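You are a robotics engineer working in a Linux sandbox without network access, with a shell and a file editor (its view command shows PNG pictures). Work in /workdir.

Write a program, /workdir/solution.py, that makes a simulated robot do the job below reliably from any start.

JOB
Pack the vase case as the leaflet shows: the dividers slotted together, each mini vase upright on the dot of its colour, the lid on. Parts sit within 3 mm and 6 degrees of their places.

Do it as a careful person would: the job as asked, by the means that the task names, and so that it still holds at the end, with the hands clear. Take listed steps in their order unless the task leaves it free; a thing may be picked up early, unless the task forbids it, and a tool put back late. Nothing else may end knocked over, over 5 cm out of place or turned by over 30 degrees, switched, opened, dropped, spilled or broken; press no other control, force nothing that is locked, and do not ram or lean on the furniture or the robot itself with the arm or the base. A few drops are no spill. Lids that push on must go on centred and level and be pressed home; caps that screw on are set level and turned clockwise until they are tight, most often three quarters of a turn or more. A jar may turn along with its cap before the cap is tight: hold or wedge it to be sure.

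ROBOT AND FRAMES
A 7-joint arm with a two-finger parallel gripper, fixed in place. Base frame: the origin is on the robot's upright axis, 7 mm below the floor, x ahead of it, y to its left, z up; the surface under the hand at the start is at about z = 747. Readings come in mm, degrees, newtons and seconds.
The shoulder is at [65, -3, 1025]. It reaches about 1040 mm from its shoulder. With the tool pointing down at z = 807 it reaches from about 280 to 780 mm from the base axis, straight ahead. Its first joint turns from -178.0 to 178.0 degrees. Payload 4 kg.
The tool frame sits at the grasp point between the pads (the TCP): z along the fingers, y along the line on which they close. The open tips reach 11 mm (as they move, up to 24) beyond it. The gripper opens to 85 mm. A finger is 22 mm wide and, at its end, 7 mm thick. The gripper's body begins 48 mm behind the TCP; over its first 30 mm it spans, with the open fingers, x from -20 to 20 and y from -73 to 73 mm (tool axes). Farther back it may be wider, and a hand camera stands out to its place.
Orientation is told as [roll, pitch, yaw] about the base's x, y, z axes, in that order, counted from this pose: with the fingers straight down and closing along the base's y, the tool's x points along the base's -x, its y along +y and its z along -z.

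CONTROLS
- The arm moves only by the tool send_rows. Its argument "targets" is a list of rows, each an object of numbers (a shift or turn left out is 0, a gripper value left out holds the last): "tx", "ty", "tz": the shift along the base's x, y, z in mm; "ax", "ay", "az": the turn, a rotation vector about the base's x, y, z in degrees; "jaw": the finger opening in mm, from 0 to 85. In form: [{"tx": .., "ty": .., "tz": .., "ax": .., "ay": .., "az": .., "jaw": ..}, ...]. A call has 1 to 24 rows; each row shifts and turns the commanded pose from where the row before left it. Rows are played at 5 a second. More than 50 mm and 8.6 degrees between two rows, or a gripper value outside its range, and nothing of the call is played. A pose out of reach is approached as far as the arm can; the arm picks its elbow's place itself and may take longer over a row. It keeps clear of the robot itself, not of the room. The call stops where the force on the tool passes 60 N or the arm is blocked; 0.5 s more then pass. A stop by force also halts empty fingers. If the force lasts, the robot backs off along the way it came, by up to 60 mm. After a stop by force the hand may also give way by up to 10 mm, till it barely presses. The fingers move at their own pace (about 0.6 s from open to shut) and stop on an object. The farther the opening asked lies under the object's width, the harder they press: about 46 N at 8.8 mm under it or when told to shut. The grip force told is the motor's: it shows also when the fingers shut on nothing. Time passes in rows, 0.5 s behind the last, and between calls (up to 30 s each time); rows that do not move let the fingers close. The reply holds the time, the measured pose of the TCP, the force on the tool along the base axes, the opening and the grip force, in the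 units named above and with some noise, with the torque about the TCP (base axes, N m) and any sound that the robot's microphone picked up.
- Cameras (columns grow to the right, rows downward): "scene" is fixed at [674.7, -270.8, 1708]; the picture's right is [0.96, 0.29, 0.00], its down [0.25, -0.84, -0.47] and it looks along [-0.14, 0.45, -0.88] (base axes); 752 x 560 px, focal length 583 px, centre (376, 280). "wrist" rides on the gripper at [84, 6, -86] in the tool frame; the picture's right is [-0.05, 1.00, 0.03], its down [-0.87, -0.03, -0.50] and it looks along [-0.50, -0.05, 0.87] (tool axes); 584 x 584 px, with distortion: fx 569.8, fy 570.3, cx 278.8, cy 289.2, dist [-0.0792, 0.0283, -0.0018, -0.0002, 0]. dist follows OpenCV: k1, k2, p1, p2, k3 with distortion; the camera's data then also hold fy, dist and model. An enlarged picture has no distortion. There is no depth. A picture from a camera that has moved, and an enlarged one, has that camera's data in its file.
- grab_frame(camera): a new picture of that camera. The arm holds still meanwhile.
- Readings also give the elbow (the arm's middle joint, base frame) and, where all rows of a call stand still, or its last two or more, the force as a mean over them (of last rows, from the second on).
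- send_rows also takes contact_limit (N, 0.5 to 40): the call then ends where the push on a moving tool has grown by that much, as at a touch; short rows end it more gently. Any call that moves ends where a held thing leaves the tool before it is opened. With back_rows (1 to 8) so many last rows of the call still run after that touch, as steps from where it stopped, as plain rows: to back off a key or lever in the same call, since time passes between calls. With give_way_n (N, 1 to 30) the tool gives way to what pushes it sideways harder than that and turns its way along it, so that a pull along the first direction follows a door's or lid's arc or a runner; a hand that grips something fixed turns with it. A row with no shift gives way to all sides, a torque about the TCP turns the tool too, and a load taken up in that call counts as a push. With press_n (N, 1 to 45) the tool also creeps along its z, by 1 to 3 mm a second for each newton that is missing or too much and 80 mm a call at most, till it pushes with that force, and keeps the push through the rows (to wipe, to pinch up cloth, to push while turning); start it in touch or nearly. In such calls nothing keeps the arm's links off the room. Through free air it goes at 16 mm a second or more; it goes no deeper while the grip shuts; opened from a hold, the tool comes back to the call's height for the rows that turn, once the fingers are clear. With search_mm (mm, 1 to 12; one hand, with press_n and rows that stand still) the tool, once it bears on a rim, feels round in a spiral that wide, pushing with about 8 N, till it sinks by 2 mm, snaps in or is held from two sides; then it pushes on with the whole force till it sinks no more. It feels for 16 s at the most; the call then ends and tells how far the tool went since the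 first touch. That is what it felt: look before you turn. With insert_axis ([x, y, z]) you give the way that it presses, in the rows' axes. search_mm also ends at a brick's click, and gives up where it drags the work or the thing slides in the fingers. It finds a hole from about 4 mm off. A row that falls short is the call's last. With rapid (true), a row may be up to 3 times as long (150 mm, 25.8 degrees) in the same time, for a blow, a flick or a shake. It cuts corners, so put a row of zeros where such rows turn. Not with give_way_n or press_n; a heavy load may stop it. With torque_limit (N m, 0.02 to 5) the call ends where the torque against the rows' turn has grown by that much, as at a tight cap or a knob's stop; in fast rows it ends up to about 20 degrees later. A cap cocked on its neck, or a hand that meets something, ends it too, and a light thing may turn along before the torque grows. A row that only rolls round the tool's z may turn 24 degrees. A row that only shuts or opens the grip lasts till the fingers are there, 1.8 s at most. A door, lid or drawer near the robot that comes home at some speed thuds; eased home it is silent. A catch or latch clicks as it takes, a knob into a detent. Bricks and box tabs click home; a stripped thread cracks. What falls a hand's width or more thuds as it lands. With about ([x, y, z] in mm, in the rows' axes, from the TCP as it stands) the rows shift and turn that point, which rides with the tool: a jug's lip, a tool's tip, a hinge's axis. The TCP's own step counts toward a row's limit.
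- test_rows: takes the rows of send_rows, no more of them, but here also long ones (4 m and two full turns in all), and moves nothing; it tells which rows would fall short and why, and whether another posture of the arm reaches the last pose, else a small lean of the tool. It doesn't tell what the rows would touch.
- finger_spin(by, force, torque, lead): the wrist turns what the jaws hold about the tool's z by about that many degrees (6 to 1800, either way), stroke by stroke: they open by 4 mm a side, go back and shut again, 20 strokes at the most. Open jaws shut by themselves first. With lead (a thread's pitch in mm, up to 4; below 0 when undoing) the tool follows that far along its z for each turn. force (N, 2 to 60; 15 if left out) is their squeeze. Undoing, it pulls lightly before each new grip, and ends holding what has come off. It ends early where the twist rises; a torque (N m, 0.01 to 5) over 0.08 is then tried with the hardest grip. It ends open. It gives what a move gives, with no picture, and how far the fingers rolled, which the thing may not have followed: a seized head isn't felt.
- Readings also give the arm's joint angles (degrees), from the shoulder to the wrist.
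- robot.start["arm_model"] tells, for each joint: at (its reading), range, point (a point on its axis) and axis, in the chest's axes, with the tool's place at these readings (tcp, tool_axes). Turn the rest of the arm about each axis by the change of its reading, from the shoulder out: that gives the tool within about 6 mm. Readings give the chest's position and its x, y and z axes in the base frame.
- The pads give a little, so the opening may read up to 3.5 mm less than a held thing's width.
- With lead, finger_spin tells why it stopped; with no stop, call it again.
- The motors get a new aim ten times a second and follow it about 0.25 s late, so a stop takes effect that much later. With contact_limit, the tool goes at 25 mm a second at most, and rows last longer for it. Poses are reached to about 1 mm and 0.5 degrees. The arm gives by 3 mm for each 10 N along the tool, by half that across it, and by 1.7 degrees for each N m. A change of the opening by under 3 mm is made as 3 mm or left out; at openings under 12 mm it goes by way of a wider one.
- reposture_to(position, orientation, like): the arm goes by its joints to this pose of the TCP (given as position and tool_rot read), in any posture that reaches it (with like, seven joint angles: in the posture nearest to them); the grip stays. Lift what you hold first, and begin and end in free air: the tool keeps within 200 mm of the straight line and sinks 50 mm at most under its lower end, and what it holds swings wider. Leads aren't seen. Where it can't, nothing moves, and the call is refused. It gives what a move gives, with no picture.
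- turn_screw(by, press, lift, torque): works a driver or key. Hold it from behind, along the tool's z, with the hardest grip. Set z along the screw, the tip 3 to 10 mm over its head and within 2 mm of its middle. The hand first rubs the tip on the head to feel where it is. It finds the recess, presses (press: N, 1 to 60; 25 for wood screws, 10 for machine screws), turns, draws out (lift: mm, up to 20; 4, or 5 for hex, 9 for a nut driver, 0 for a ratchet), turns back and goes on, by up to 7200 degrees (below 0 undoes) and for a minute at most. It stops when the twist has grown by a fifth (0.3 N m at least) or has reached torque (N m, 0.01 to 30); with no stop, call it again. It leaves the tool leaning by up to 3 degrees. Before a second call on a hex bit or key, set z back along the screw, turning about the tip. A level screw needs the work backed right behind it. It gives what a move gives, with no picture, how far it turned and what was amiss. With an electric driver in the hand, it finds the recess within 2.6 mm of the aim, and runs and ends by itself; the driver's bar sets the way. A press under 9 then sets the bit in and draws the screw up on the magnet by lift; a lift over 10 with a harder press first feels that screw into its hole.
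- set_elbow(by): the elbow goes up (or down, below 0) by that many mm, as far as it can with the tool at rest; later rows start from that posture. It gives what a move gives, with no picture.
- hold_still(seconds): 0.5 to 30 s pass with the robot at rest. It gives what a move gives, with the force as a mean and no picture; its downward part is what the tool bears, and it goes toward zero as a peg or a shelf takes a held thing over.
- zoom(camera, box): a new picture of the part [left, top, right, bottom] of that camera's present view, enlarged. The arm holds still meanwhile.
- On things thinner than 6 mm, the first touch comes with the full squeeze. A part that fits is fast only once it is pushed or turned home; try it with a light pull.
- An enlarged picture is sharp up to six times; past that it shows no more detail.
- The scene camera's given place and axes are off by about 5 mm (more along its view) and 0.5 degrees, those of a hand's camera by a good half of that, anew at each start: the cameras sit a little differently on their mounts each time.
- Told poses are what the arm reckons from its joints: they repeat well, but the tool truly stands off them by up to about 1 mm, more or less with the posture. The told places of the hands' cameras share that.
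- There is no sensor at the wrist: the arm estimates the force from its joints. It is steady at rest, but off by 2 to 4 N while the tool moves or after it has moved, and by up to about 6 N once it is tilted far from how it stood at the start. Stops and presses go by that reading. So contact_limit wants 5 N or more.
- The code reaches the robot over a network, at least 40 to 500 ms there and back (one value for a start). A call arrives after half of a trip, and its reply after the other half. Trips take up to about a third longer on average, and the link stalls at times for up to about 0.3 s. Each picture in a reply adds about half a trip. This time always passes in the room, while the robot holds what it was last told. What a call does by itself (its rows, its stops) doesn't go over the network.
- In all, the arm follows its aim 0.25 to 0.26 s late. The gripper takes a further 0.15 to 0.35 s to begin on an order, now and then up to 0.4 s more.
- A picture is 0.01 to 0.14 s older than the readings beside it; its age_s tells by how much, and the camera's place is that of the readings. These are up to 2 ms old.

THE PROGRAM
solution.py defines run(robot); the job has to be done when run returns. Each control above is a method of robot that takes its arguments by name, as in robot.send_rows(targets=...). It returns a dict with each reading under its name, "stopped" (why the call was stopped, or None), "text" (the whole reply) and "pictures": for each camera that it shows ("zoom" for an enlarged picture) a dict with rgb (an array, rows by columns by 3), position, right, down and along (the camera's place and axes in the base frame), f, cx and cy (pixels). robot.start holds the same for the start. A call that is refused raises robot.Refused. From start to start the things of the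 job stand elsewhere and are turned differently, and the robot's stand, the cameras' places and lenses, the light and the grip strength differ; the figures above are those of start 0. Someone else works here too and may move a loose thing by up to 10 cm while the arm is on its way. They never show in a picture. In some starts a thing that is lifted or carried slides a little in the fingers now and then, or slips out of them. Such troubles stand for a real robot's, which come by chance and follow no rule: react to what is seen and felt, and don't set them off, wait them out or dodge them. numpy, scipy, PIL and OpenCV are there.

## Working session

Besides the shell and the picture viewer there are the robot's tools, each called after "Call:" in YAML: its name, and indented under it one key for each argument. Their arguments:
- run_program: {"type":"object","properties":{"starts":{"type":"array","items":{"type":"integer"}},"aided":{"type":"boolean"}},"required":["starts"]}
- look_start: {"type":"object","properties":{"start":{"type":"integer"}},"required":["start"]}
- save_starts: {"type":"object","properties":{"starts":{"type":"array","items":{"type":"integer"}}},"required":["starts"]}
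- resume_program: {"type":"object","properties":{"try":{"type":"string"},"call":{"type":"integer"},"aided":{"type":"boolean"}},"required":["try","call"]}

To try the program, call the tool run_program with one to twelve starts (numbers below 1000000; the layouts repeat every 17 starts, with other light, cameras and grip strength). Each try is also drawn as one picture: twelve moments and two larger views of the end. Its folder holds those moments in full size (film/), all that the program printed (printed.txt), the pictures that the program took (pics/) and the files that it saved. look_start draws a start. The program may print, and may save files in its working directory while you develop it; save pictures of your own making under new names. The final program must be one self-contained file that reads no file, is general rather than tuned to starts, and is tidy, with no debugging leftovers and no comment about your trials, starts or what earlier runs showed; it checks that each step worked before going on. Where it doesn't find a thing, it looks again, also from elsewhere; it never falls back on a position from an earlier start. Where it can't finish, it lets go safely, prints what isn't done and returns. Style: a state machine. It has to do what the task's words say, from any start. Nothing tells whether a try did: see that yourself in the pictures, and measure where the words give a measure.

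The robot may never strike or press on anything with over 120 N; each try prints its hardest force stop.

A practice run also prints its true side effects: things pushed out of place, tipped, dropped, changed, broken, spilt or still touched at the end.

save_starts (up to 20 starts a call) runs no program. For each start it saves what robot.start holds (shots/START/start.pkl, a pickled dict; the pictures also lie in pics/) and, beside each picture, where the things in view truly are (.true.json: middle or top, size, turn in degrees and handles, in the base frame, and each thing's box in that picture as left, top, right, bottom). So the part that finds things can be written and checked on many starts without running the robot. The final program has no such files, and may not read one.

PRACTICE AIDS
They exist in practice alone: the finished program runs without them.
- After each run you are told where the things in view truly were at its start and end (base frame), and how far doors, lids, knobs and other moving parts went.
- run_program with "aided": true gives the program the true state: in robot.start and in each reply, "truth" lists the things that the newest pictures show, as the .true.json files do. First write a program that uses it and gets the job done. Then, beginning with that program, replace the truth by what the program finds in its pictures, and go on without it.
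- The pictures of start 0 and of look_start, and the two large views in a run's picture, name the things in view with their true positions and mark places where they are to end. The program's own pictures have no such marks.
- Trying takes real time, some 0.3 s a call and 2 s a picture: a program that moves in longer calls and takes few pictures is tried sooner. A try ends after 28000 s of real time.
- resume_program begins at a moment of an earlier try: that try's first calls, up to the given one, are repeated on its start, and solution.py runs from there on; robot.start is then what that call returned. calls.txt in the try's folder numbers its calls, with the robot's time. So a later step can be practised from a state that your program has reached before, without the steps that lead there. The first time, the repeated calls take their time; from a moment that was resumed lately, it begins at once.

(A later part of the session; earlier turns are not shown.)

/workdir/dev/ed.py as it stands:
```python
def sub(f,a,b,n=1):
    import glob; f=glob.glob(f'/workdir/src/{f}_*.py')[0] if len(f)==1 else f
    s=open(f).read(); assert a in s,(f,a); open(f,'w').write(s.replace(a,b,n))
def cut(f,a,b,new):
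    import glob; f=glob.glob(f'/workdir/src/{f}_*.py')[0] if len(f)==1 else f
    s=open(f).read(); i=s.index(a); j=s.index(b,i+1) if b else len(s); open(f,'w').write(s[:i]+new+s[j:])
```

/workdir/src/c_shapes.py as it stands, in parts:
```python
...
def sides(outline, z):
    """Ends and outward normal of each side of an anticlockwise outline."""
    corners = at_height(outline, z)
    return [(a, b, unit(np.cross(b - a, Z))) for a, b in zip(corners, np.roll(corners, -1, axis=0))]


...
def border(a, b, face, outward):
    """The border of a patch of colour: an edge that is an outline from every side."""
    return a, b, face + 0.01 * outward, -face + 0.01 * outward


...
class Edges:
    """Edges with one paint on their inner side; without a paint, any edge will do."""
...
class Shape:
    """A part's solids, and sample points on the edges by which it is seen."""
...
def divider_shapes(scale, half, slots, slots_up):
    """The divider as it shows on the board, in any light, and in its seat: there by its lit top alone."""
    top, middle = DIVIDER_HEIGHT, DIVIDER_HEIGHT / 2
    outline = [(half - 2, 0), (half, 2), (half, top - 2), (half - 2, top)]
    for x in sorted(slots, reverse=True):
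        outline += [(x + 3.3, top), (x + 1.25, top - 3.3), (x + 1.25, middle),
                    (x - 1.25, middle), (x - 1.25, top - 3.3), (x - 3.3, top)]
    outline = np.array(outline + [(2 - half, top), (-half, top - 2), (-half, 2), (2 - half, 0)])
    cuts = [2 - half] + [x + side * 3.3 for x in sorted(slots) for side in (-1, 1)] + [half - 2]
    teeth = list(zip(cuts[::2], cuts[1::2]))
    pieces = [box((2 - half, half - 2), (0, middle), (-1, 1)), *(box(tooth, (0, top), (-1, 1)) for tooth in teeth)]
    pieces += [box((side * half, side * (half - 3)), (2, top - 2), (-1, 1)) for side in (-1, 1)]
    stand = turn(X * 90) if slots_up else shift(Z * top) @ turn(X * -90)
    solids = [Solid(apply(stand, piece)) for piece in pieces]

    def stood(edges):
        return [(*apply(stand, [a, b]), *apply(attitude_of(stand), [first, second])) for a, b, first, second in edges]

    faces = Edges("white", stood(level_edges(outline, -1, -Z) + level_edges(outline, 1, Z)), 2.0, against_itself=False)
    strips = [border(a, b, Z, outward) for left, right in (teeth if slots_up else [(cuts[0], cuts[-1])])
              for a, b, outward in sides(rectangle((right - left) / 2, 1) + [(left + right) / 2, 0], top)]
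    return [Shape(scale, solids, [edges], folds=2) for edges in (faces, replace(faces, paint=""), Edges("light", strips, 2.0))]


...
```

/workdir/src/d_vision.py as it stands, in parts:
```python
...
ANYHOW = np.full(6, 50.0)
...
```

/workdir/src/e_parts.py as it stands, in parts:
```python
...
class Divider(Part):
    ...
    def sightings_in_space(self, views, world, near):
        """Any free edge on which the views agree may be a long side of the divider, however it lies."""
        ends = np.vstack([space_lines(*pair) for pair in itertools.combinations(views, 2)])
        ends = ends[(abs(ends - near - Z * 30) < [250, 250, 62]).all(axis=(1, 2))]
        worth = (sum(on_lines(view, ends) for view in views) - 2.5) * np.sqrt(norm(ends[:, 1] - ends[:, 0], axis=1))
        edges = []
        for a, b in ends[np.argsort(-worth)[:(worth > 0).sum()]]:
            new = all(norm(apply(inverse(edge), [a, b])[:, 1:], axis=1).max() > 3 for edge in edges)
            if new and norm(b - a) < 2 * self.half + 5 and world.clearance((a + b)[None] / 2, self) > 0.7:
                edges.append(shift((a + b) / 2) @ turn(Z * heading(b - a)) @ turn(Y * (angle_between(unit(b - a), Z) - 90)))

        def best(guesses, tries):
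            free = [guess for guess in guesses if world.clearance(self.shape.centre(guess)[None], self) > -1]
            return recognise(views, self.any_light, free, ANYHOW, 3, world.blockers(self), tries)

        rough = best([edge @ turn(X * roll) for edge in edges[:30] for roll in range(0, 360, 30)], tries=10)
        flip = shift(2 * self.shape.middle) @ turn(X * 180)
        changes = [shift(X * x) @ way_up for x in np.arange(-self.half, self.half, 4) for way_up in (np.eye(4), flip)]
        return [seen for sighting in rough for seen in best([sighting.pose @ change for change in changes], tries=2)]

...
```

```bash
cd /workdir/dev && python - <<'E'
from ed import *
# 1
sub('e','for edge in edges[:30] for roll in range(0, 360, 30)]','for edge in edges[:25] for roll in range(0, 360, 15)]')
sub('e','self.any_light, free, ANYHOW, 3,','self.any_light, free, ANYHOW, 3.8,')
sub('c','''    return [Shape(scale, solids, [edges], folds=2) for edges in (faces, replace(faces, paint=""), Edges("light", strips, 2.0))]''','''    rims = stood([border(a, b, Z, outward) for z in (-1, 1) for a, b, outward in sides(outline, z)])
    return [Shape(scale, solids, [edges], folds=2) for edges in (faces, Edges("", rims, 2.5), Edges("light", strips, 2.0))]''')
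E
OMP_NUM_THREADS=1 python t21.py 021 | cut -c1-85
```

```text
104:65 lon t85 15s | 0.7 82 m695 s0.94 e0.18 | 52.3 157 m214 s0.72 e0.44 TAKEN
104:89 lon t90 14s | 1.1 94 m724 s0.95 e0.20 | 1.1 86 m432 s0.77 e0.34
104:176 sec t90 12s | 0.4 86 m539 s0.99 e0.13 | 0.4 94 m401 s0.87 e0.24
104:200 sec t90 9s | 0.4 90 m486 s0.95 e0.23 | 0.4 90 m382 s0.85 e0.33
104:291 red t92 3s | 0.7 92 m416 s0.85 e0.28 | 2.0 102 m-40 s0.47 e0.67
104:323 red t0 3s | 0.5 0 m633 s1.00 e0.16 | 1.0 2 m312 s0.73 e0.46
104:393 blu t0 3s | 0.9 0 m560 s0.96 e0.22 | 4.5 2 m-57 s0.45 e0.69
104:458 lid t0 5s | 0.5 0 m849 s0.76 e0.48 | 1.3 4 m-203 s0.44 e0.69
107:65 lon t93 16s | 1.9 89 m647 s0.91 e0.19 | 1.1 99 m610 s0.88 e0.22
107:89 lon t90 15s | 1.3 95 m612 s0.88 e0.23 | 13.2 30 m5 s0.50 e0.57
107:138 fir t90 11s | 2.4 94 m437 s0.93 e0.18 | 2.4 86 m322 s0.81 e0.29
109:48 lon t76 17s | 0.4 74 m748 s0.97 e0.14 | 7.7 110 m73 s0.55 e0.50
109:97 fir t7 13s | 1.2 7 m479 s0.96 e0.16 | 1.2 173 m442 s0.93 e0.20
109:124 fir t6 12s | 0.7 6 m492 s0.97 e0.13 | 0.7 174 m462 s0.94 e0.17
109:167 sec t90 13s | 1.0 85 m446 s0.92 e0.21 | 101.6 19 m133 s0.74 e0.36
109:199 sec t90 10s | 0.6 87 m388 s0.86 e0.26 | 1.2 95 m370 s0.84 e0.27
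109:264 yel t56 4s | 0.8 56 m484 s0.90 e0.25 | 1.0 56 m134 s0.61 e0.53
114:63 lon t92 17s | 0.5 96 m634 s0.90 e0.22 | 2.0 86 m626 s0.89 e0.25
114:99 lon t90 14s | 0.8 96 m742 s0.96 e0.21 | 11.0 46 m-28 s0.48 e0.57
114:142 fir t18 11s | 0.4 17 m424 s0.96 e0.13 | 0.4 163 m355 s0.89 e0.21
13:48 lon t0 15s | 0.5 1 m714 s0.97 e0.12 | 0.5 179 m656 s0.94 e0.16
13:91 fir t0 12s | 0.7 0 m474 s0.97 e0.16 | 0.7 180 m437 s0.93 e0.20
13:134 sec t135 13s | 97.6 0 m205 s0.81 e0.31 TAKEN | 98.9 3 m183 s0.87 e0.25 TAKEN
8:66 lon t101 16s | 1.3 104 m770 s0.98 e0.16 | 80.4 177 m130 s0.60 e0.51
8:90 lon t90 12s | 1.3 89 m610 s0.88 e0.24 | 1.3 91 m334 s0.71 e0.38
8:133 fir t0 10s | 0.3 0 m499 s0.97 e0.14 | 0.3 180 m447 s0.92 e0.18
8:176 sec t75 10s | 1.5 71 m531 s0.99 e0.10 | 1.5 109 m389 s0.86 e0.23
8:205 sec t73 11s | 1.5 70 m544 s1.00 e0.08 | 1.6 110 m400 s0.87 e0.21
8:238 sec t72 11s | 1.2 68 m544 s1.00 e0.09 | 1.1 112 m400 s0.87 e0.22
8:273 sec t90 10s | 0.8 94 m532 s1.00 e0.11 | 0.8 86 m388 s0.86 e0.22
8:306 sec t90 11s | 1.5 93 m457 s0.94 e0.16 | 75.4 133 m90 s0.68 e0.40 TAKEN
8:335 sec t90 10s | 1.4 94 m456 s0.95 e0.14 | 1.4 86 m319 s0.81 e0.26
```

```bash
cd /workdir; wc -l src/*.py; cat src/a_geometry.py src/b_arm.py src/c_shapes.py
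```

```text
  154 src/a_geometry.py
  186 src/b_arm.py
  175 src/c_shapes.py
  286 src/d_vision.py
  332 src/e_parts.py
  246 src/f_world.py
  105 src/g_plan.py
  357 src/h_packer.py
 1841 total
"""Packs the vase case: long divider, short dividers, six vases, lid.

Every part is found by fitting a model of its edges to pictures of the wrist
camera. A state machine (Packer) takes each part through find, grasp, carry,
seat, release and check. Units are mm, degrees and newtons; poses are 4 x 4
matrices in the base frame.
"""
import collections
import contextlib
import copy
import functools
import itertools
import math
from dataclasses import dataclass, replace
from enum import Enum, auto

import cv2
import numpy as np
from scipy import ndimage
from scipy.optimize import least_squares, linear_sum_assignment
from scipy.spatial import ConvexHull
from scipy.spatial.transform import Rotation

VASE_ORDER = ("yellow", "orange", "red", "purple", "blue", "green")  # steps 4 and 5 of the leaflet
TABLE_HEIGHT = 747.0  # as the job gives it; good for the first looks only

# ---------------------------------------------------------------- geometry

X, Y, Z = np.eye(3)
DOWN = np.diag([-1.0, 1.0, -1.0, 1.0])  # the tool at roll = pitch = yaw = 0
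inverse = np.linalg.inv
norm = np.linalg.norm


def shift(vector):
    pose = np.eye(4)
    pose[:3, 3] = vector
    return pose


def turn(vector):
    pose = np.eye(4)
    pose[:3, :3] = cv2.Rodrigues(np.radians(vector))[0]
    return pose


def displacement(six):
    return shift(six[:3]) @ turn(six[3:6])


def place_of(pose):
    return pose[:3, 3]


def attitude_of(pose):
    return shift(-place_of(pose)) @ pose


def turn_of(pose):
    return Rotation.from_matrix(pose[:3, :3]).as_rotvec(degrees=True)


def apply(pose, points):
    return np.asarray(points) @ pose[:3, :3].T + pose[:3, 3]


def unit(vectors):
    return vectors / np.maximum(norm(vectors, axis=-1, keepdims=True), 1e-9)


def wrap(angle):
    return (angle + 180) % 360 - 180


def heading(vector):
    return math.degrees(math.atan2(vector[1], vector[0]))


def angle_between(a, b):
    return math.degrees(math.acos(min(1.0, max(-1.0, a @ b))))


def angle_about(axis, a, b):
    return math.degrees(math.atan2(np.cross(a, b) @ axis, a @ b))


def swing(a, b):
    """The shortest turn that takes the direction a to b."""
    return unit(np.cross(a, b)) * angle_between(a, b)


def lean_of(pose):
    return angle_between(pose[:3, 2], Z)


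def gap(a, b):
    """How far two poses are apart, in mm and in degrees."""
    return norm(place_of(a) - place_of(b)), norm(turn_of(inverse(a) @ b))


def box(xs, ys, zs):
    return np.array(list(itertools.product(xs, ys, zs)), float)


def rectangle(half_x, half_y):
    return np.array([(1, -1), (1, 1), (-1, 1), (-1, -1)]) * [half_x, half_y]


def at_height(outline, z):
    return np.column_stack([outline, np.full(len(outline), float(z))])


class Solid:
    """The convex hull of some corners."""

    def __init__(self, corners):
        self.corners = np.asarray(corners, float)
        self.hull = ConvexHull(self.corners)
        self.planes = np.unique(self.hull.equations.round(6), axis=0)
        self.middle = self.corners.mean(axis=0)
        self.radius = norm(self.corners - self.middle, axis=1).max()

    def distance(self, points):
        return (points @ self.planes[:, :3].T + self.planes[:, 3]).max(axis=1)

    def hides(self, eye, points, margin=0.0, depth=1.0):
        """Which sight lines, followed to `depth` times their length, cross the solid."""
        height = self.planes[:, :3] @ eye + self.planes[:, 3] - margin
        rate = (points - eye) @ self.planes[:, :3].T
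        crossing = -height / np.where(rate == 0, 1e-12, rate)
        enters = np.where(rate < 0, crossing, 0).max(axis=1, initial=0)
        leaves = np.where(rate >= 0, crossing, depth).min(axis=1, initial=depth)
        return enters < leaves

    def creases(self):
        """The edges, each as its two ends and the normals of its two faces."""
        normals = self.hull.equations[:, :3]
        for face, neighbours in enumerate(self.hull.neighbors):
            for corner, other in enumerate(neighbours):
                if other > face and normals[face] @ normals[other] < 0.9999:
                    a, b = self.corners[np.delete(self.hull.simplices[face], corner)]
                    yield a, b, normals[face], normals[other]

    def skin(self, spacing):
        """Points all over the surface."""
        points = [self.corners]
        for a, b, c in self.corners[self.hull.simplices]:
            n = math.ceil(norm([b - a, c - a, c - b], axis=1).max() / spacing)
            shares = np.array([(i, j) for i in range(n + 1) for j in range(n + 1 - i)]) / n
            points.append(a + shares @ [b - a, c - a])
        points = np.vstack(points)
        return points[np.unique(np.round(points / (0.7 * spacing)), axis=0, return_index=True)[1]]


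# --------------------------------------------------------------------- arm

WIDE_OPEN = 85.0
ROW_KEYS = ("tx", "ty", "tz", "ax", "ay", "az")
MAX_ROWS = 24
LIGHT_SQUEEZE = 1.9


class Trouble(Exception):
    """A step did not work as planned."""


def fingertip(opening):
    """How far the fingertips reach beyond the TCP; they swing on 57.5 mm links."""
    return math.sqrt(57.5 ** 2 - (opening / 2 - 5.5) ** 2) - 33.0


def hand_solids(opening):
    """Fingers, palm, wrist and cameras in the tool frame."""
    inner, tip = opening / 2, fingertip(opening)
    knuckle = max(61.0, inner + 31)
    sections = [(11, [(inner, tip), (inner + 7.5, tip), (inner + 7.5, tip - 38), (inner, tip - 38)]),
                (13, [(inner + 5, tip - 18), (inner + 13, tip - 18), (inner + 31, tip - 46), (inner + 5, tip - 46)]),
                (20, [(inner + 2, tip - 39), (inner + 31, tip - 46), (knuckle, -58), (knuckle, -95), (8, -80)])]
    fingers = [[(x, side * y, z) for x in (-half, half) for y, z in section]
               for side in (-1, 1) for half, section in sections]
    body = [box((-38, 38), (-43, 43), (-150, -68)), box((-47, 47), (-47, 47), (-330, -150)),
            box((38, 110), (-24, 24), (-135, -72)), box((38, 95), (-50, 50), (-215, -155)),
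            box((-72, -38), (-25, 25), (-165, -100))]
    return [Solid(corners) for corners in fingers + body]


class Arm:
    """Moves the tool by poses and keeps track of the pose it was last told."""

    def __init__(self, robot):
        self.robot = robot
        self.strength = 0.0  # the hardest grip so far
        self.read(robot.start)
        self.aim = self.pose.copy()
        self.jaw = WIDE_OPEN
        model = robot.start["arm_model"]
        joints = np.array(model["point"])
        self.shoulder = np.array([*joints[0, :2], joints[1, 2]]) + robot.start["chest position"]
        self.upper_arm = norm(joints[3] - joints[1])
        self.forearm = norm(joints[5] - joints[3])
        self.hand = norm(model["tcp"] - joints[5])

    def read(self, reply):
        self.pose = shift(reply["position"])
        self.pose[:3, :3] = Rotation.from_euler("xyz", reply["tool_rot"], degrees=True).as_matrix() @ DOWN[:3, :3]
        self.joints = np.array(reply["joint angles"])
        self.force = np.array(reply["contact_force"])
        self.opening = reply["gripper_width"]
        self.squeeze = reply["finger_force"]
        self.strength = max(self.strength, self.squeeze)

    def to_wrist(self, pose):
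        return place_of(pose) - self.hand * pose[:3, 2] - self.shoulder

    def posture(self, pose):
        """The joint angles for a pose, with the elbow straight up."""
        wrist = self.to_wrist(pose)
        a, b = self.upper_arm, self.forearm
        bend = math.acos(np.clip((wrist @ wrist - a * a - b * b) / (2 * a * b), -1, 1))
        rise = math.asin(unit(wrist)[2]) + math.atan2(b * math.sin(bend), a + b * math.cos(bend))
        outward = unit(wrist * [1, 1, 0])
        forearm = outward * math.cos(rise - bend) + Z * math.sin(rise - bend)
        hinge = unit(np.cross(forearm, pose[:3, 2]))
        return np.array([heading(wrist), 90 - math.degrees(rise), 0.0, math.degrees(bend),
                         -angle_about(forearm, np.cross(Z, outward), hinge), angle_between(forearm, pose[:3, 2]),
                         -angle_about(pose[:3, 2], hinge, -pose[:3, 1])])

    def reaches(self, pose):
        _, _, _, elbow, roll, wrist, twist = self.posture(pose)
        return 16 < elbow < 139 and abs(roll) < 115 and 14 < wrist < 110 and abs(twist) < 155

    def drawn_in(self, pose):
        """The pose, moved toward the shoulder by as little as it takes to reach it."""
        inward = unit((self.shoulder - place_of(pose)) * [1, 1, 0])
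        return next(filter(self.reaches, (shift(inward * way) @ pose for way in range(0, 80, 4))), pose)

    def raise_elbow(self):
        """Takes up the elbow-up posture that all planning assumes; the tool must be in free air."""
        like = np.clip(self.posture(self.aim), -165, 165)
        orientation = Rotation.from_matrix((self.aim @ DOWN)[:3, :3]).as_euler("xyz", degrees=True)
        try:
            self.read(self.robot.reposture_to(position=place_of(self.aim).tolist(),
                                              orientation=orientation.tolist(), like=like.tolist()))
        except self.robot.Refused:
            self.read(self.robot.set_elbow(by=200))

    def twist_and_lean(self, pose):
        """An attitude as the turn of the last joint, roughly, and the lean from straight down."""
        lean = swing(-Z, pose[:3, 2])
        yaw = heading((turn(-lean) @ pose)[:3, 0])
        twist = self.posture(pose)[6]
        return np.array([twist + wrap(yaw - heading(place_of(pose) - self.shoulder) - twist), *lean])

    def line(self, start, end, stride):
        """Poses along a straight line, turning the way round that the last joint allows."""
        first, last = self.twist_and_lean(start), self.twist_and_lean(end)
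        if abs(first[0]) > 150 and abs(first[0] - self.joints[6]) > 250:
            first[0] -= math.copysign(360, first[0])
        if abs(wrap(last[0] - first[0])) < 20:
            last[0] = first[0] + wrap(last[0] - first[0])

        def between(share):
            place = place_of(start) + share * (place_of(end) - place_of(start))
            twist, *lean = first + share * (last - first)
            return shift(place) @ turn(lean) @ turn(Z * (twist + heading(place - self.shoulder) + 180)) @ DOWN

        count = max(1, math.ceil(gap(start, end)[0] / stride))
        while True:
            poses = [between((i + 1) / count) for i in range(count)]
            sharpest = max(gap(a, b)[1] for a, b in zip([start] + poses, poses))
            if sharpest < 8.3:
                return poses
            count = math.ceil(count * sharpest / 8.0)

    def play(self, poses, **options):
        """Sends one row for each pose. Returns why the arm stopped early, or None."""
        for first in range(0, len(poses), MAX_ROWS):
            way = [self.aim] + poses[first:first + MAX_ROWS]
            steps = [np.r_[place_of(b) - place_of(a), turn_of(b @ inverse(a))] for a, b in zip(way, way[1:])]
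            rows = [dict(zip(ROW_KEYS, step.tolist()), jaw=float(self.jaw)) for step in steps]
            reply = self.robot.send_rows(targets=rows, **options)
            self.read(reply)
            self.aim = way[-1]
            if reply["stopped"] or "out of reach" in reply["text"]:
                self.aim = self.stopping_point(way)
                return reply["stopped"] or "out of reach"
        return None

    def stopping_point(self, way):
        """After a stop, the commanded pose lies on the way, as far along as the tool got."""
        options = []
        for a, b in zip(way, way[1:]):
            step = place_of(b) - place_of(a)
            share = np.clip((place_of(self.pose) - place_of(a)) @ step / max(step @ step, 1e-9), 0, 1)
            options.append(shift(share * step) @ a @ turn(share * turn_of(inverse(a) @ b)))
        nearest = min(options, key=lambda pose: sum(gap(pose, self.pose)))
        return nearest if max(gap(nearest, self.pose)) < 1.5 else self.pose.copy()

    def move(self, *goals, stride=45.0):
        """Goes through free air, by way of all the goals."""
        poses = [self.aim]
        for goal in goals:
            poses += self.line(poses[-1], goal, stride)
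        reason = self.play(poses[1:])
        if reason:
            raise Trouble(f"the arm did not arrive: {reason}")
        error = inverse(self.aim) @ self.pose
        trust = 1.0 if max(gap(self.aim, self.pose)) > 2 else 0.2
        self.aim = self.aim @ displacement(trust * np.r_[place_of(error), turn_of(error)])

    def feel(self, goal, limit=6.0, stride=5.0):
        """Goes slowly toward the goal. Returns whether something stopped it."""
        return self.play(self.line(self.aim, goal, stride), contact_limit=limit) is not None

    def set_jaw(self, opening):
        self.jaw = float(np.clip(opening, 0, WIDE_OPEN))
        self.play([self.aim])

    def close_lightly(self, width):
        """Shuts a little farther each time, till the pads just press. Short strokes are not exact, so each is long."""
        for opening in np.arange(width + 2.2, width - 4, -0.3):
            self.set_jaw(opening + 5)
            self.set_jaw(opening)
            if self.squeeze > LIGHT_SQUEEZE and self.steady_squeeze() > LIGHT_SQUEEZE:
                return

    def steady_squeeze(self):
        readings = []
        for _ in range(3):
            self.set_jaw(self.jaw)
            readings.append(self.squeeze)
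        return np.mean(readings)

    def holds(self, width):
        """Whether a thing of about this width is between the pads."""
        if self.opening > self.jaw + 0.7:
            return self.opening < width + 4
        return self.jaw > 0 and self.steady_squeeze() > LIGHT_SQUEEZE / 2


# ------------------------------------------------------------------ shapes

# Nominal sizes of the kit; its true scale is measured on the case.
CELL = 50.0
INSIDE = np.array([75.1, 50.1])  # half the length and width of the case's floor
FLOOR, LEDGE, RIM = 6.0, 24.0, 32.9
LONG_HALF, SHORT_HALF, DIVIDER_HEIGHT = 74.5, 49.5, 29.0
VASE_HEIGHT = 54.0
LID_HALF, LID_TOP, HANDLE_TOP = np.array([83.3, 58.1]), 44.5, 61.4
BOARD_SIZE, BOARD_THICKNESS = np.array([805.0, 316.0]), 9.0
CELLS = np.array([(i * CELL, j * CELL / 2, FLOOR) for i in (-1, 0, 1) for j in (-1, 1)])


def prism(outline, low, high):
    return Solid(np.vstack([at_height(outline, low), at_height(outline, high)]))


def sides(outline, z):
    """Ends and outward normal of each side of an anticlockwise outline."""
    corners = at_height(outline, z)
    return [(a, b, unit(np.cross(b - a, Z))) for a, b in zip(corners, np.roll(corners, -1, axis=0))]


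def level_edges(outline, z, facing):
    return [(a, b, outward, facing) for a, b, outward in sides(outline, z)]


def posts(outline, low, high):
    walls = sides(outline, low)
    return [(b, b + Z * (high - low), outward, following[2])
            for (_, b, outward), following in zip(walls, walls[1:] + walls[:1])]


def prism_edges(outline, low, high):
    return level_edges(outline, low, -Z) + level_edges(outline, high, Z) + posts(outline, low, high)


def border(a, b, face, outward):
    """The border of a patch of colour: an edge that is an outline from every side."""
    return a, b, face + 0.01 * outward, -face + 0.01 * outward


@dataclass
class Edges:
    """Edges with one paint on their inner side; without a paint, any edge will do."""
    paint: str
    segments: list
    spacing: float = 2.5
    against_itself: bool = True  # whether they show in front of the thing's own body


class Shape:
    """A part's solids, and sample points on the edges by which it is seen."""

    def __init__(self, scale, solids, groups, folds, clear=()):
        self.scale = scale
        self.opaque = [Solid(solid.corners * scale) for solid in solids]
        self.solids = self.opaque + [Solid(solid.corners * scale) for solid in clear]
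        self.corners = np.vstack([solid.corners for solid in self.solids])
        self.skin = np.vstack([solid.skin(12) for solid in self.solids])
        self.middle = (self.corners.min(axis=0) + self.corners.max(axis=0)) / 2
        self.radius = norm(self.corners - self.middle, axis=1).max()
        self.symmetries = [turn(Z * 360 * k / folds) for k in range(folds)]
        self.groups = groups
        samples, owners = [], []
        for number, group in enumerate(groups):
            for a, b, first, second in group.segments:
                count = max(1, round(norm(b - a) / group.spacing))
                for i in range(count):
                    samples.append([(a + (b - a) * (i + 0.5) / count) * scale, unit(b - a), first, second])
                    owners.append(number)
        self.points, self.tangents, self.first, self.second = np.array(samples).transpose(1, 0, 2)
        self.outward = unit(self.first + self.second)
        self.owners = np.array(owners)
        self.lone = np.array([not groups[number].against_itself for number in owners])

    def outline(self, eye):
        """The numbers of the samples that show from a point in the shape's frame."""
        sight = eye - self.points
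        shown = np.flatnonzero((self.first * sight).sum(axis=1) * (self.second * sight).sum(axis=1) < 0)
        for solid in self.opaque:
            beside = self.points[shown] + 0.4 * self.outward[shown]
            ends = np.where(self.lone[shown, None], 2 * beside - eye, beside)
            shown = shown[~solid.hides(eye, ends)]
        return shown

    def squashed(self, axis, share):
        """The shape as it looks when it is pressed thinner along an axis."""
        press = np.eye(3) - share * np.outer(axis, axis)
        other = copy.copy(self)
        other.points, other.opaque = self.points @ press, [Solid(solid.corners @ press) for solid in self.opaque]
        return other

    def centre(self, pose):
        return apply(pose, self.middle)

    def resting(self, attitude, point):
        """The pose in which the shape has this attitude and rests centred on the point."""
        pose = shift(point - self.centre(attitude)) @ attitude
        return shift(Z * (point[2] - apply(pose, self.corners)[:, 2].min())) @ pose

    def twin_near(self, pose, other):
        """Of the poses that look alike, the one nearest to another."""
        return min((pose @ symmetry for symmetry in self.symmetries), key=lambda twin: gap(twin, other)[1])


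def mouth_edges(pose=np.eye(4)):
    outline = apply(pose, at_height(rectangle(11.35, 11.35), VASE_HEIGHT + 0.1))
    return [border(a, b, Z, outward) for a, b, outward in sides(outline[:, :2], outline[0, 2])]


def case_shape(scale, vases=()):
    """`vases` are the poses of those in the case; each hides its dot and shows its mouth instead."""
    body, rim, inside = rectangle(85.55, 60.5), rectangle(79.6, 54.6), rectangle(*INSIDE)
    solids = [prism(body, 0, FLOOR)]
    for (x, y), top in ((body[1], LEDGE), (rim[1], RIM)):
        for side in (-1, 1):
            solids.append(Solid(box((side * INSIDE[0], side * x), (-y, y), (0, top))))
            solids.append(Solid(box((-x, x), (side * INSIDE[1], side * y), (0, top))))
    tops = [border(a, b, Z, outward) for outline in (rim, inside[::-1]) for a, b, outward in sides(outline, RIM)]
    vases = [shift(place_of(pose) / scale) @ attitude_of(pose) for pose in vases]
    empty = [cell for cell in CELLS if all(norm(cell - place_of(pose)) > CELL / 2 for pose in vases)]
    angles = np.radians(np.arange(0, 360, 15))
    circle = 15.45 * np.column_stack([np.cos(angles), np.sin(angles)])
    dots = [border(a, b, Z, outward) for cell in empty for a, b, outward in sides(circle + cell[:2], FLOOR + 0.1)]
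    groups = [Edges("dot", dots, 4.0), Edges("wood", prism_edges(body, 0.4, LEDGE - 0.9), 3.0), Edges("light", tops, 5.0),
              Edges("dark", [edge for pose in vases for edge in mouth_edges(pose)], 4.0)]
    return Shape(scale, solids, groups, folds=2)


def divider_shapes(scale, half, slots, slots_up):
    """The divider as it shows on the board, in any light, and in its seat: there by its lit top alone."""
    top, middle = DIVIDER_HEIGHT, DIVIDER_HEIGHT / 2
    outline = [(half - 2, 0), (half, 2), (half, top - 2), (half - 2, top)]
    for x in sorted(slots, reverse=True):
        outline += [(x + 3.3, top), (x + 1.25, top - 3.3), (x + 1.25, middle),
                    (x - 1.25, middle), (x - 1.25, top - 3.3), (x - 3.3, top)]
    outline = np.array(outline + [(2 - half, top), (-half, top - 2), (-half, 2), (2 - half, 0)])
    cuts = [2 - half] + [x + side * 3.3 for x in sorted(slots) for side in (-1, 1)] + [half - 2]
    teeth = list(zip(cuts[::2], cuts[1::2]))
    pieces = [box((2 - half, half - 2), (0, middle), (-1, 1)), *(box(tooth, (0, top), (-1, 1)) for tooth in teeth)]
    pieces += [box((side * half, side * (half - 3)), (2, top - 2), (-1, 1)) for side in (-1, 1)]
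    stand = turn(X * 90) if slots_up else shift(Z * top) @ turn(X * -90)
    solids = [Solid(apply(stand, piece)) for piece in pieces]

    def stood(edges):
        return [(*apply(stand, [a, b]), *apply(attitude_of(stand), [first, second])) for a, b, first, second in edges]

    faces = Edges("white", stood(level_edges(outline, -1, -Z) + level_edges(outline, 1, Z)), 2.0, against_itself=False)
    strips = [border(a, b, Z, outward) for left, right in (teeth if slots_up else [(cuts[0], cuts[-1])])
              for a, b, outward in sides(rectangle((right - left) / 2, 1) + [(left + right) / 2, 0], top)]
    rims = stood([border(a, b, Z, outward) for z in (-1, 1) for a, b, outward in sides(outline, z)])
    return [Shape(scale, solids, [edges], folds=2) for edges in (faces, Edges("", rims, 2.5), Edges("light", strips, 2.0))]


def vase_shape(scale, colour):
    def fourfold(*points):
        return np.vstack([apply(turn(Z * 90 * k), points) for k in range(4)])

    body = Solid(fourfold((16.8, 16.8, 0), (21.9, 0, 12), (14.4, 14.4, 45)))
    collar = Solid(fourfold((22.3, 0, 35.2), (16.3, 14, 45), (16.3, -14, 45), (11.4, 11.4, VASE_HEIGHT)))
    facets = Edges(colour, [*body.creases(), *collar.creases()], 2.0, against_itself=False)
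    return Shape(scale, [body, collar], [facets, Edges("dark", mouth_edges(), 2.0)], folds=4)


def lid_shape(scale):
    outline = rectangle(*LID_HALF)
    handle = prism(rectangle(14.85, 8.35), LID_TOP + 0.5, HANDLE_TOP)
    band = [border(a, b, outward, facing) for z, facing in ((-0.2, -Z), (7.5, Z))
            for a, b, outward in sides(rectangle(84.1, 59.0), z)]
    groups = [Edges("handle", list(handle.creases()), 1.5), Edges("band", band, 5.0),
              Edges("haze", level_edges(outline, LID_TOP, Z) + posts(outline, 8, LID_TOP), 5.0)]
    return Shape(scale, [handle], groups, folds=2, clear=[prism(outline, 0, LID_TOP)])
```

```bash
cd /workdir; cat src/d_vision.py
```

```text
# ------------------------------------------------------------------ vision

HUES = {"red": (-22, 12), "orange": (17, 35), "yellow": (41, 66),
        "green": (85, 165), "blue": (195, 230), "purple": (250, 325), "handle": (12, 33)}

GAMMA = 1.4  # with this contrast a blurred edge stays in its place

# How far a fit may stray from its guess: shifts (mm), then turns (degrees).
FLAT_ON_BOARD = np.array([50, 50, 0.5, 0.15, 0.15, 50.0])
ABOUT_LEVEL = np.array([50, 50, 4, 1, 1, 50.0])
ANY_WAY = np.array([50, 50, 4, 10, 10, 50.0])
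ANYHOW = np.full(6, 50.0)
UNSURE = np.array([50, 50, 50, 3, 3, 50.0])


class View:
    """A picture without distortion, and the place that it was taken from."""

    def __init__(self, picture, correction=np.eye(4)):
        self.told = shift(picture["position"])
        axes = np.column_stack([picture["right"], picture["down"], picture["along"]])
        self.told[:3, :3] = Rotation.from_matrix(axes).as_matrix()
        self.pose = self.told @ correction
        self.f = picture["f"]
        self.centre = np.array([picture["cx"], picture["cy"]]) - 0.5
        self.hand = []  # (solid, pose) of whatever rides in front of the lens
        rgb = picture["rgb"]
        self.size = np.array(rgb.shape[1::-1])
        if "dist" in picture:
            lens = np.array([[self.f, 0, self.centre[0]], [0, picture["fy"], self.centre[1]], [0, 0, 1]])
            ideal = lens.copy()
            ideal[1, 1] = self.f
            maps = cv2.initUndistortRectifyMap(lens, np.asarray(picture["dist"], float), None, ideal,
                                               self.size.tolist(), cv2.CV_32FC1)
            rgb = cv2.remap(rgb, *maps, cv2.INTER_CUBIC, borderMode=cv2.BORDER_REPLICATE)
        self.rgb = cv2.GaussianBlur(rgb.astype(np.float32) / 255, (0, 0), 0.7)
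        self.hsv = cv2.cvtColor(self.rgb, cv2.COLOR_RGB2HSV)
        self.paints = {}

    @property
    def eye(self):
        return place_of(self.pose)

    def project(self, points):
        """Pixels of points, and the pixels per mm there."""
        local = (points - self.eye) @ self.pose[:3, :3]
        density = self.f / np.maximum(local[..., 2:], 1.0)
        return local[..., :2] * density + self.centre, density[..., 0]

    def rays(self, pixels):
        flat = (pixels - self.centre) / self.f
        return flat @ self.pose[:3, :2].T + self.pose[:3, 2]

    def on_level(self, pixels, z):
        rays = self.rays(pixels)
        return self.eye + rays * (z - self.eye[2]) / np.minimum(rays[..., 2:], -1e-3)

    def frames(self, pixels, margin=4):
        return ((pixels > margin) & (pixels < self.size - 1 - margin)).all(axis=-1)

    def shows(self, points, blockers=()):
        """Which points are in the picture and behind neither the hand nor a blocker."""
        shown = self.frames(self.project(points)[0])
        if not shown.any():
            return shown
        middle = points[shown].mean(axis=0)
        spread = norm(points[shown] - middle, axis=1).max()
        for solid, pose in [*self.hand, *blockers]:
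            aside = norm(np.cross(apply(pose, solid.middle) - self.eye, unit(middle - self.eye)))
            if aside < solid.radius + spread:
                back = inverse(pose)
                shown[shown] = ~solid.hides(apply(back, self.eye), apply(back, points[shown]), margin=1.0, depth=0.99)
        return shown

    def lines(self):
        """The ends of the straight edges."""
        found = cv2.createLineSegmentDetector().detect((self.rgb.min(axis=2) * 255).astype(np.uint8))[0]
        return np.zeros((1, 2, 2)) if found is None else found.reshape(-1, 2, 2)

    def white_lines(self):
        """The lines that have white on one side."""
        across = unit(self.lines[:, 1] - self.lines[:, 0])[:, ::-1] * [1, -1]
        beside = self.lines.mean(axis=1, keepdims=True) + across[:, None] * np.array([[-2], [-1], [1], [2]])
        return self.lines[sample(self.paint("white"), beside).max(axis=1) > 0.85]

    def paint(self, name):
        """A picture of how much each pixel looks like the named material."""
        if name not in self.paints:
            self.paints[name] = self.mix_paint(name).astype(np.float32)
        return self.paints[name]

    def mix_paint(self, name):
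        hue, saturation, value = self.hsv.transpose(2, 0, 1)
        if name in HUES:
            low, high = HUES[name]
            beyond = np.abs(wrap(hue - (low + high) / 2)) - (high - low) / 2
            return np.clip(1 - beyond / 6, 0, 1) * saturation * np.clip(value / 0.12, 0, 1)
        if name == "dot":
            return np.maximum(saturation, 1.6 * sum(self.paint(colour) for colour in ("green", "blue", "purple")))
        if name == "white":
            return (1 - saturation) * np.clip((value - 0.1) / 0.3, 0, 1) + 0.25 * value
        if name == "wood":
            return np.clip((self.rgb[..., 0] - self.rgb[..., 2]) / 0.04, 0, 1) * np.clip((0.7 - saturation) / 0.1, 0, 1)
        if name == "band":
            return cv2.cvtColor(self.rgb, cv2.COLOR_RGB2Lab)[..., 1] / 40
        if name == "haze":
            return 2.5 * self.rgb.min(axis=2)
        return {"dark": -0.3, "light": 0.5}[name] * np.log(value + 0.05)


def sample(image, pixels):
    pixels = np.asarray(pixels, np.float32)
    return cv2.remap(image, pixels[..., 0], pixels[..., 1], cv2.INTER_LINEAR, borderMode=cv2.BORDER_REPLICATE)


def edges_near(view, shape, pose, span, shown):
    """For the shown samples of a shape: the plane of sight through the likeliest edge, its weight, and mm per pixel."""
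    points, owners = shape.points[shown], shape.owners[shown]
    pixels, density = view.project(apply(pose, points))
    along = unit(view.project(apply(pose, points + 0.1 * shape.tangents[shown]))[0] - pixels)
    outward = view.project(apply(pose, points + 0.1 * shape.outward[shown]))[0] - pixels
    across = along[:, ::-1] * [1, -1]
    across *= np.where((across * outward).sum(axis=1, keepdims=True) < 0, -1, 1)
    reach = np.clip(span * density, 2.5, 60)[:, None]
    steps = np.arange(-math.ceil(reach.max()) - 3, math.ceil(reach.max()) + 4)
    lines = pixels[:, None] + across[:, None] * steps[:, None]

    colours = sum(sample(view.rgb, lines + k * along[:, None]) for k in (-1, 1)) / 2 + 0.01
    change = norm(colours[:, 3:-1] ** GAMMA - colours[:, 1:-3] ** GAMMA, axis=2)
    before, here, after = change[:, :-2], change[:, 1:-1], change[:, 2:]
    contrast = norm(np.sqrt(colours[:, 4:-2]) - np.sqrt(colours[:, 2:-4]), axis=2)
    score = (here >= before) * (here > after) * np.clip((contrast - 0.012) / (contrast + 0.03), 0, 1)
    for number, group in enumerate(shape.groups):
        own = owners == number
        if group.paint and own.any():
            paint = sample(view.paint(group.paint), lines[own])
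            inner = np.maximum(paint[:, :-6], paint[:, 1:-5])
            outer = np.minimum(paint[:, 6:], paint[:, 5:-1])
            fall = inner * (1 - 0.6 * outer) if group.paint == "wood" else (inner - outer - 0.02) / 0.12
            score[own] *= np.clip(fall, 0, 1)
    steps = steps[3:-3]
    best = (score * np.clip(1 - 0.6 * (steps / reach) ** 2, 0, 1)).argmax(axis=1)
    pick = np.arange(len(best)), best
    bend = np.maximum(2 * here[pick] - before[pick] - after[pick], 1e-6)
    offsets = steps[best] + np.clip((after[pick] - before[pick]) / (2 * bend), -0.5, 0.5)
    found = pixels + across * offsets[:, None]
    return unit(np.cross(view.rays(found), view.rays(found + along))), score[pick], 1 / density


class Match:
    """The edges in some views that lie within `span` mm of a shape's expected outline."""

    def __init__(self, views, shape, pose, span, blockers):
        outlines = [shape.outline(apply(inverse(pose), view.eye)) for view in views]
        shown = [outline[view.shows(apply(pose, shape.points[outline]), blockers)] for view, outline in zip(views, outlines)]
        source = np.repeat(range(len(views)), list(map(len, shown)))
        self.possible = sum(map(len, outlines))
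        self.points, self.owners = shape.points[np.concatenate(shown)], shape.owners[np.concatenate(shown)]
        self.eyes = np.array([view.eye for view in views])[source]
        self.planes, self.weights, self.grain = np.zeros((len(source), 3)), np.zeros(len(source)), np.ones(len(source))
        for number in set(source):
            own = source == number
            self.planes[own], self.weights[own], self.grain[own] = edges_near(views[number], shape, pose, span, shown[number])

    def misses(self, pose):
        """How far each model point is from the plane of sight through its edge."""
        return ((apply(pose, self.points) - self.eyes) * self.planes).sum(axis=1)

    def hits(self, pose, slack=0.45):
        return (self.weights > 0.12) & (np.abs(self.misses(pose)) < slack + 0.8 * self.grain)


@dataclass
class Sighting:
    pose: np.ndarray
    support: float  # share of the expected edges that were found
    shown: float  # share of the outline that was in view
    merit: float  # found edges less missing ones
    match: Match

    @property
    def error(self):
        """From 0, where strong edges lie all along the outline, to 1."""
        closeness = np.clip(1 - (self.match.misses(self.pose) / (0.5 + self.match.grain)) ** 2, 0, 1)
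        return 1 - (np.sqrt(self.match.weights) * closeness).sum() / (len(closeness) + 3)


def best_of(sightings):
    return min(sightings, key=lambda sighting: sighting.error)


def fit(views, shape, guess, freedom, span, blockers=(), axes=np.eye(4)):
    """Moves the shape from the guess onto the views' edges. `freedom` counts along `axes`."""
    centre = shape.centre(guess)
    frame = shift(centre) @ attitude_of(axes)
    local = inverse(frame) @ guess
    stiffness = np.diag(1 / freedom ** 2)
    offset, pose = np.zeros(6), guess
    spans = [span * 0.62 ** k for k in range(8) if span * 0.62 ** k > 1.5] + [1.2, 1.0]
    for span in spans:
        match = Match(views, shape, pose, span, blockers)
        for softness in (0.6, 0.4, 0.25):
            misses = match.misses(pose)
            weights = match.weights / (1 + (misses / np.maximum(softness * span, 0.6 * match.grain)) ** 2) ** 2
            planes = match.planes @ frame[:3, :3]
            levers = apply(turn(offset[3:]) @ local, match.points)
            slopes = np.hstack([planes, np.radians(np.cross(levers, planes))])
            step = np.linalg.solve((slopes.T * weights) @ slopes + stiffness,
                                   -(slopes.T * weights) @ misses - stiffness @ offset)
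            offset = np.r_[offset[:3] + step[:3], turn_of(turn(step[3:]) @ turn(offset[3:]))]
            pose = frame @ displacement(offset) @ local
    hits = match.hits(pose)
    return Sighting(pose, hits.sum() / max(len(hits), 12), len(hits) / max(match.possible, 1),
                    hits.sum() - (~hits).sum(), match)


def recognise(views, shape, guesses, freedom, span, blockers=(), tries=4):
    """Fits the most promising of many guesses; the best sighting comes first."""
    def promise(guess):
        match = Match(views, shape, guess, span, blockers)
        return (match.weights * (1 - 0.5 * np.abs(match.misses(guess)) / span) - 0.25).sum()

    if len(guesses) > tries:
        guesses = sorted(guesses, key=promise, reverse=True)[:tries]
    return sorted((fit(views, shape, guess, freedom, span, blockers) for guess in guesses), key=lambda s: -s.merit)


def space_lines(first, second, least=15.0):
    """The ends of all stretches in space on which a line of one view may be a line of the other."""
    a, b = (view.rays(view.lines[norm(view.lines[:, 1] - view.lines[:, 0], axis=1) > 1.5 * least]) for view in (first, second))
    i, j = np.indices((len(a), len(b))).reshape(2, -1)
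    planes_a, planes_b = unit(np.cross(a[i, 0], a[i, 1])), unit(np.cross(b[j, 0], b[j, 1]))

    def cut(view, rays, other, planes):
        rates = np.einsum("nek,nk->ne", rays, planes)
        return view.eye + rays * ((planes @ (other.eye - view.eye))[:, None] / np.where(rates == 0, 1e-12, rates))[..., None]

    ends = np.concatenate([cut(first, a[i], second, planes_b), cut(second, b[j], first, planes_a)], axis=1)
    way = np.cross(planes_a, planes_b)
    order = np.einsum("nek,nk->ne", ends, way).argsort(axis=1)
    ends = np.take_along_axis(ends, order[..., None], axis=1)
    shared = (order[:, 0] // 2 != order[:, 1] // 2) & (norm(ends[:, 2] - ends[:, 1], axis=1) > least)
    return ends[shared & (norm(way, axis=1) > 0.2), 1:3]


def on_lines(view, ends):
    """Which stretches in space run along a line of the view."""
    start, way = view.lines[:, 0], view.lines[:, 1] - view.lines[:, 0]
    offsets = view.project(ends)[0][:, :, None] - start
    aside = abs((offsets * unit(way[:, ::-1] * [1, -1])).sum(axis=3)).max(axis=1)
    along = np.clip((offsets * unit(way)).sum(axis=3), 0, norm(way, axis=1))
    return ((aside < 3) & (abs(along[:, 1] - along[:, 0]) > 15)).any(axis=1)


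def spots(view, paint, z, radius, count):
    """Where, at height z, the view shows round patches of a paint; the clearest first."""
    step = 3.0
    corners = view.on_level(box((0, view.size[0]), (0, view.size[1]), (0,))[:, :2], z)
    low, high = (np.clip(extreme(corners, axis=0), view.eye - 500, view.eye + 500) for extreme in (np.min, np.max))
    grid = np.stack(np.meshgrid(np.arange(low[0], high[0] + step, step), np.arange(low[1], high[1] + step, step), z),
                    axis=-1)[:, :, 0]
    pixels = view.project(grid)[0]
    framed = view.frames(pixels).astype(np.float32)
    strength = sample(view.paint(paint), pixels) ** 2 * framed

    def mean(reach):
        return cv2.GaussianBlur(strength, (0, 0), reach / step) / (cv2.GaussianBlur(framed, (0, 0), reach / step) + 1e-3)

    contrast = (mean(0.6 * radius) - 1.2 * mean(1.6 * radius)) * framed
    peaks = (contrast == ndimage.maximum_filter(contrast, round(2 * radius / step))) & (contrast > 0.012)
    return grid[peaks][np.argsort(-contrast[peaks])][:count]



def lump(views, paint, middle, radius):
    """Where, near a point, all views show a lump of a paint."""
    step = 5.0
    across, up = np.arange(-150, 151, step), np.arange(-40, 91, step)
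    grid = middle + np.stack(np.meshgrid(across, across, up), axis=-1)
    pixels = [view.project(grid.reshape(len(across), -1, 3))[0] for view in views]
    seen = np.sort([sample(view.paint(paint), at) * view.frames(at) for view, at in zip(views, pixels)], axis=0)
    strength = (seen[:2] ** 2).sum(axis=0).reshape(grid.shape[:3])
    near, far = (ndimage.gaussian_filter(strength, reach * radius / step) for reach in (0.6, np.array([1.6, 1.6, 0.6])))
    return grid.reshape(-1, 3)[(near - 1.2 * far).argmax()]
```

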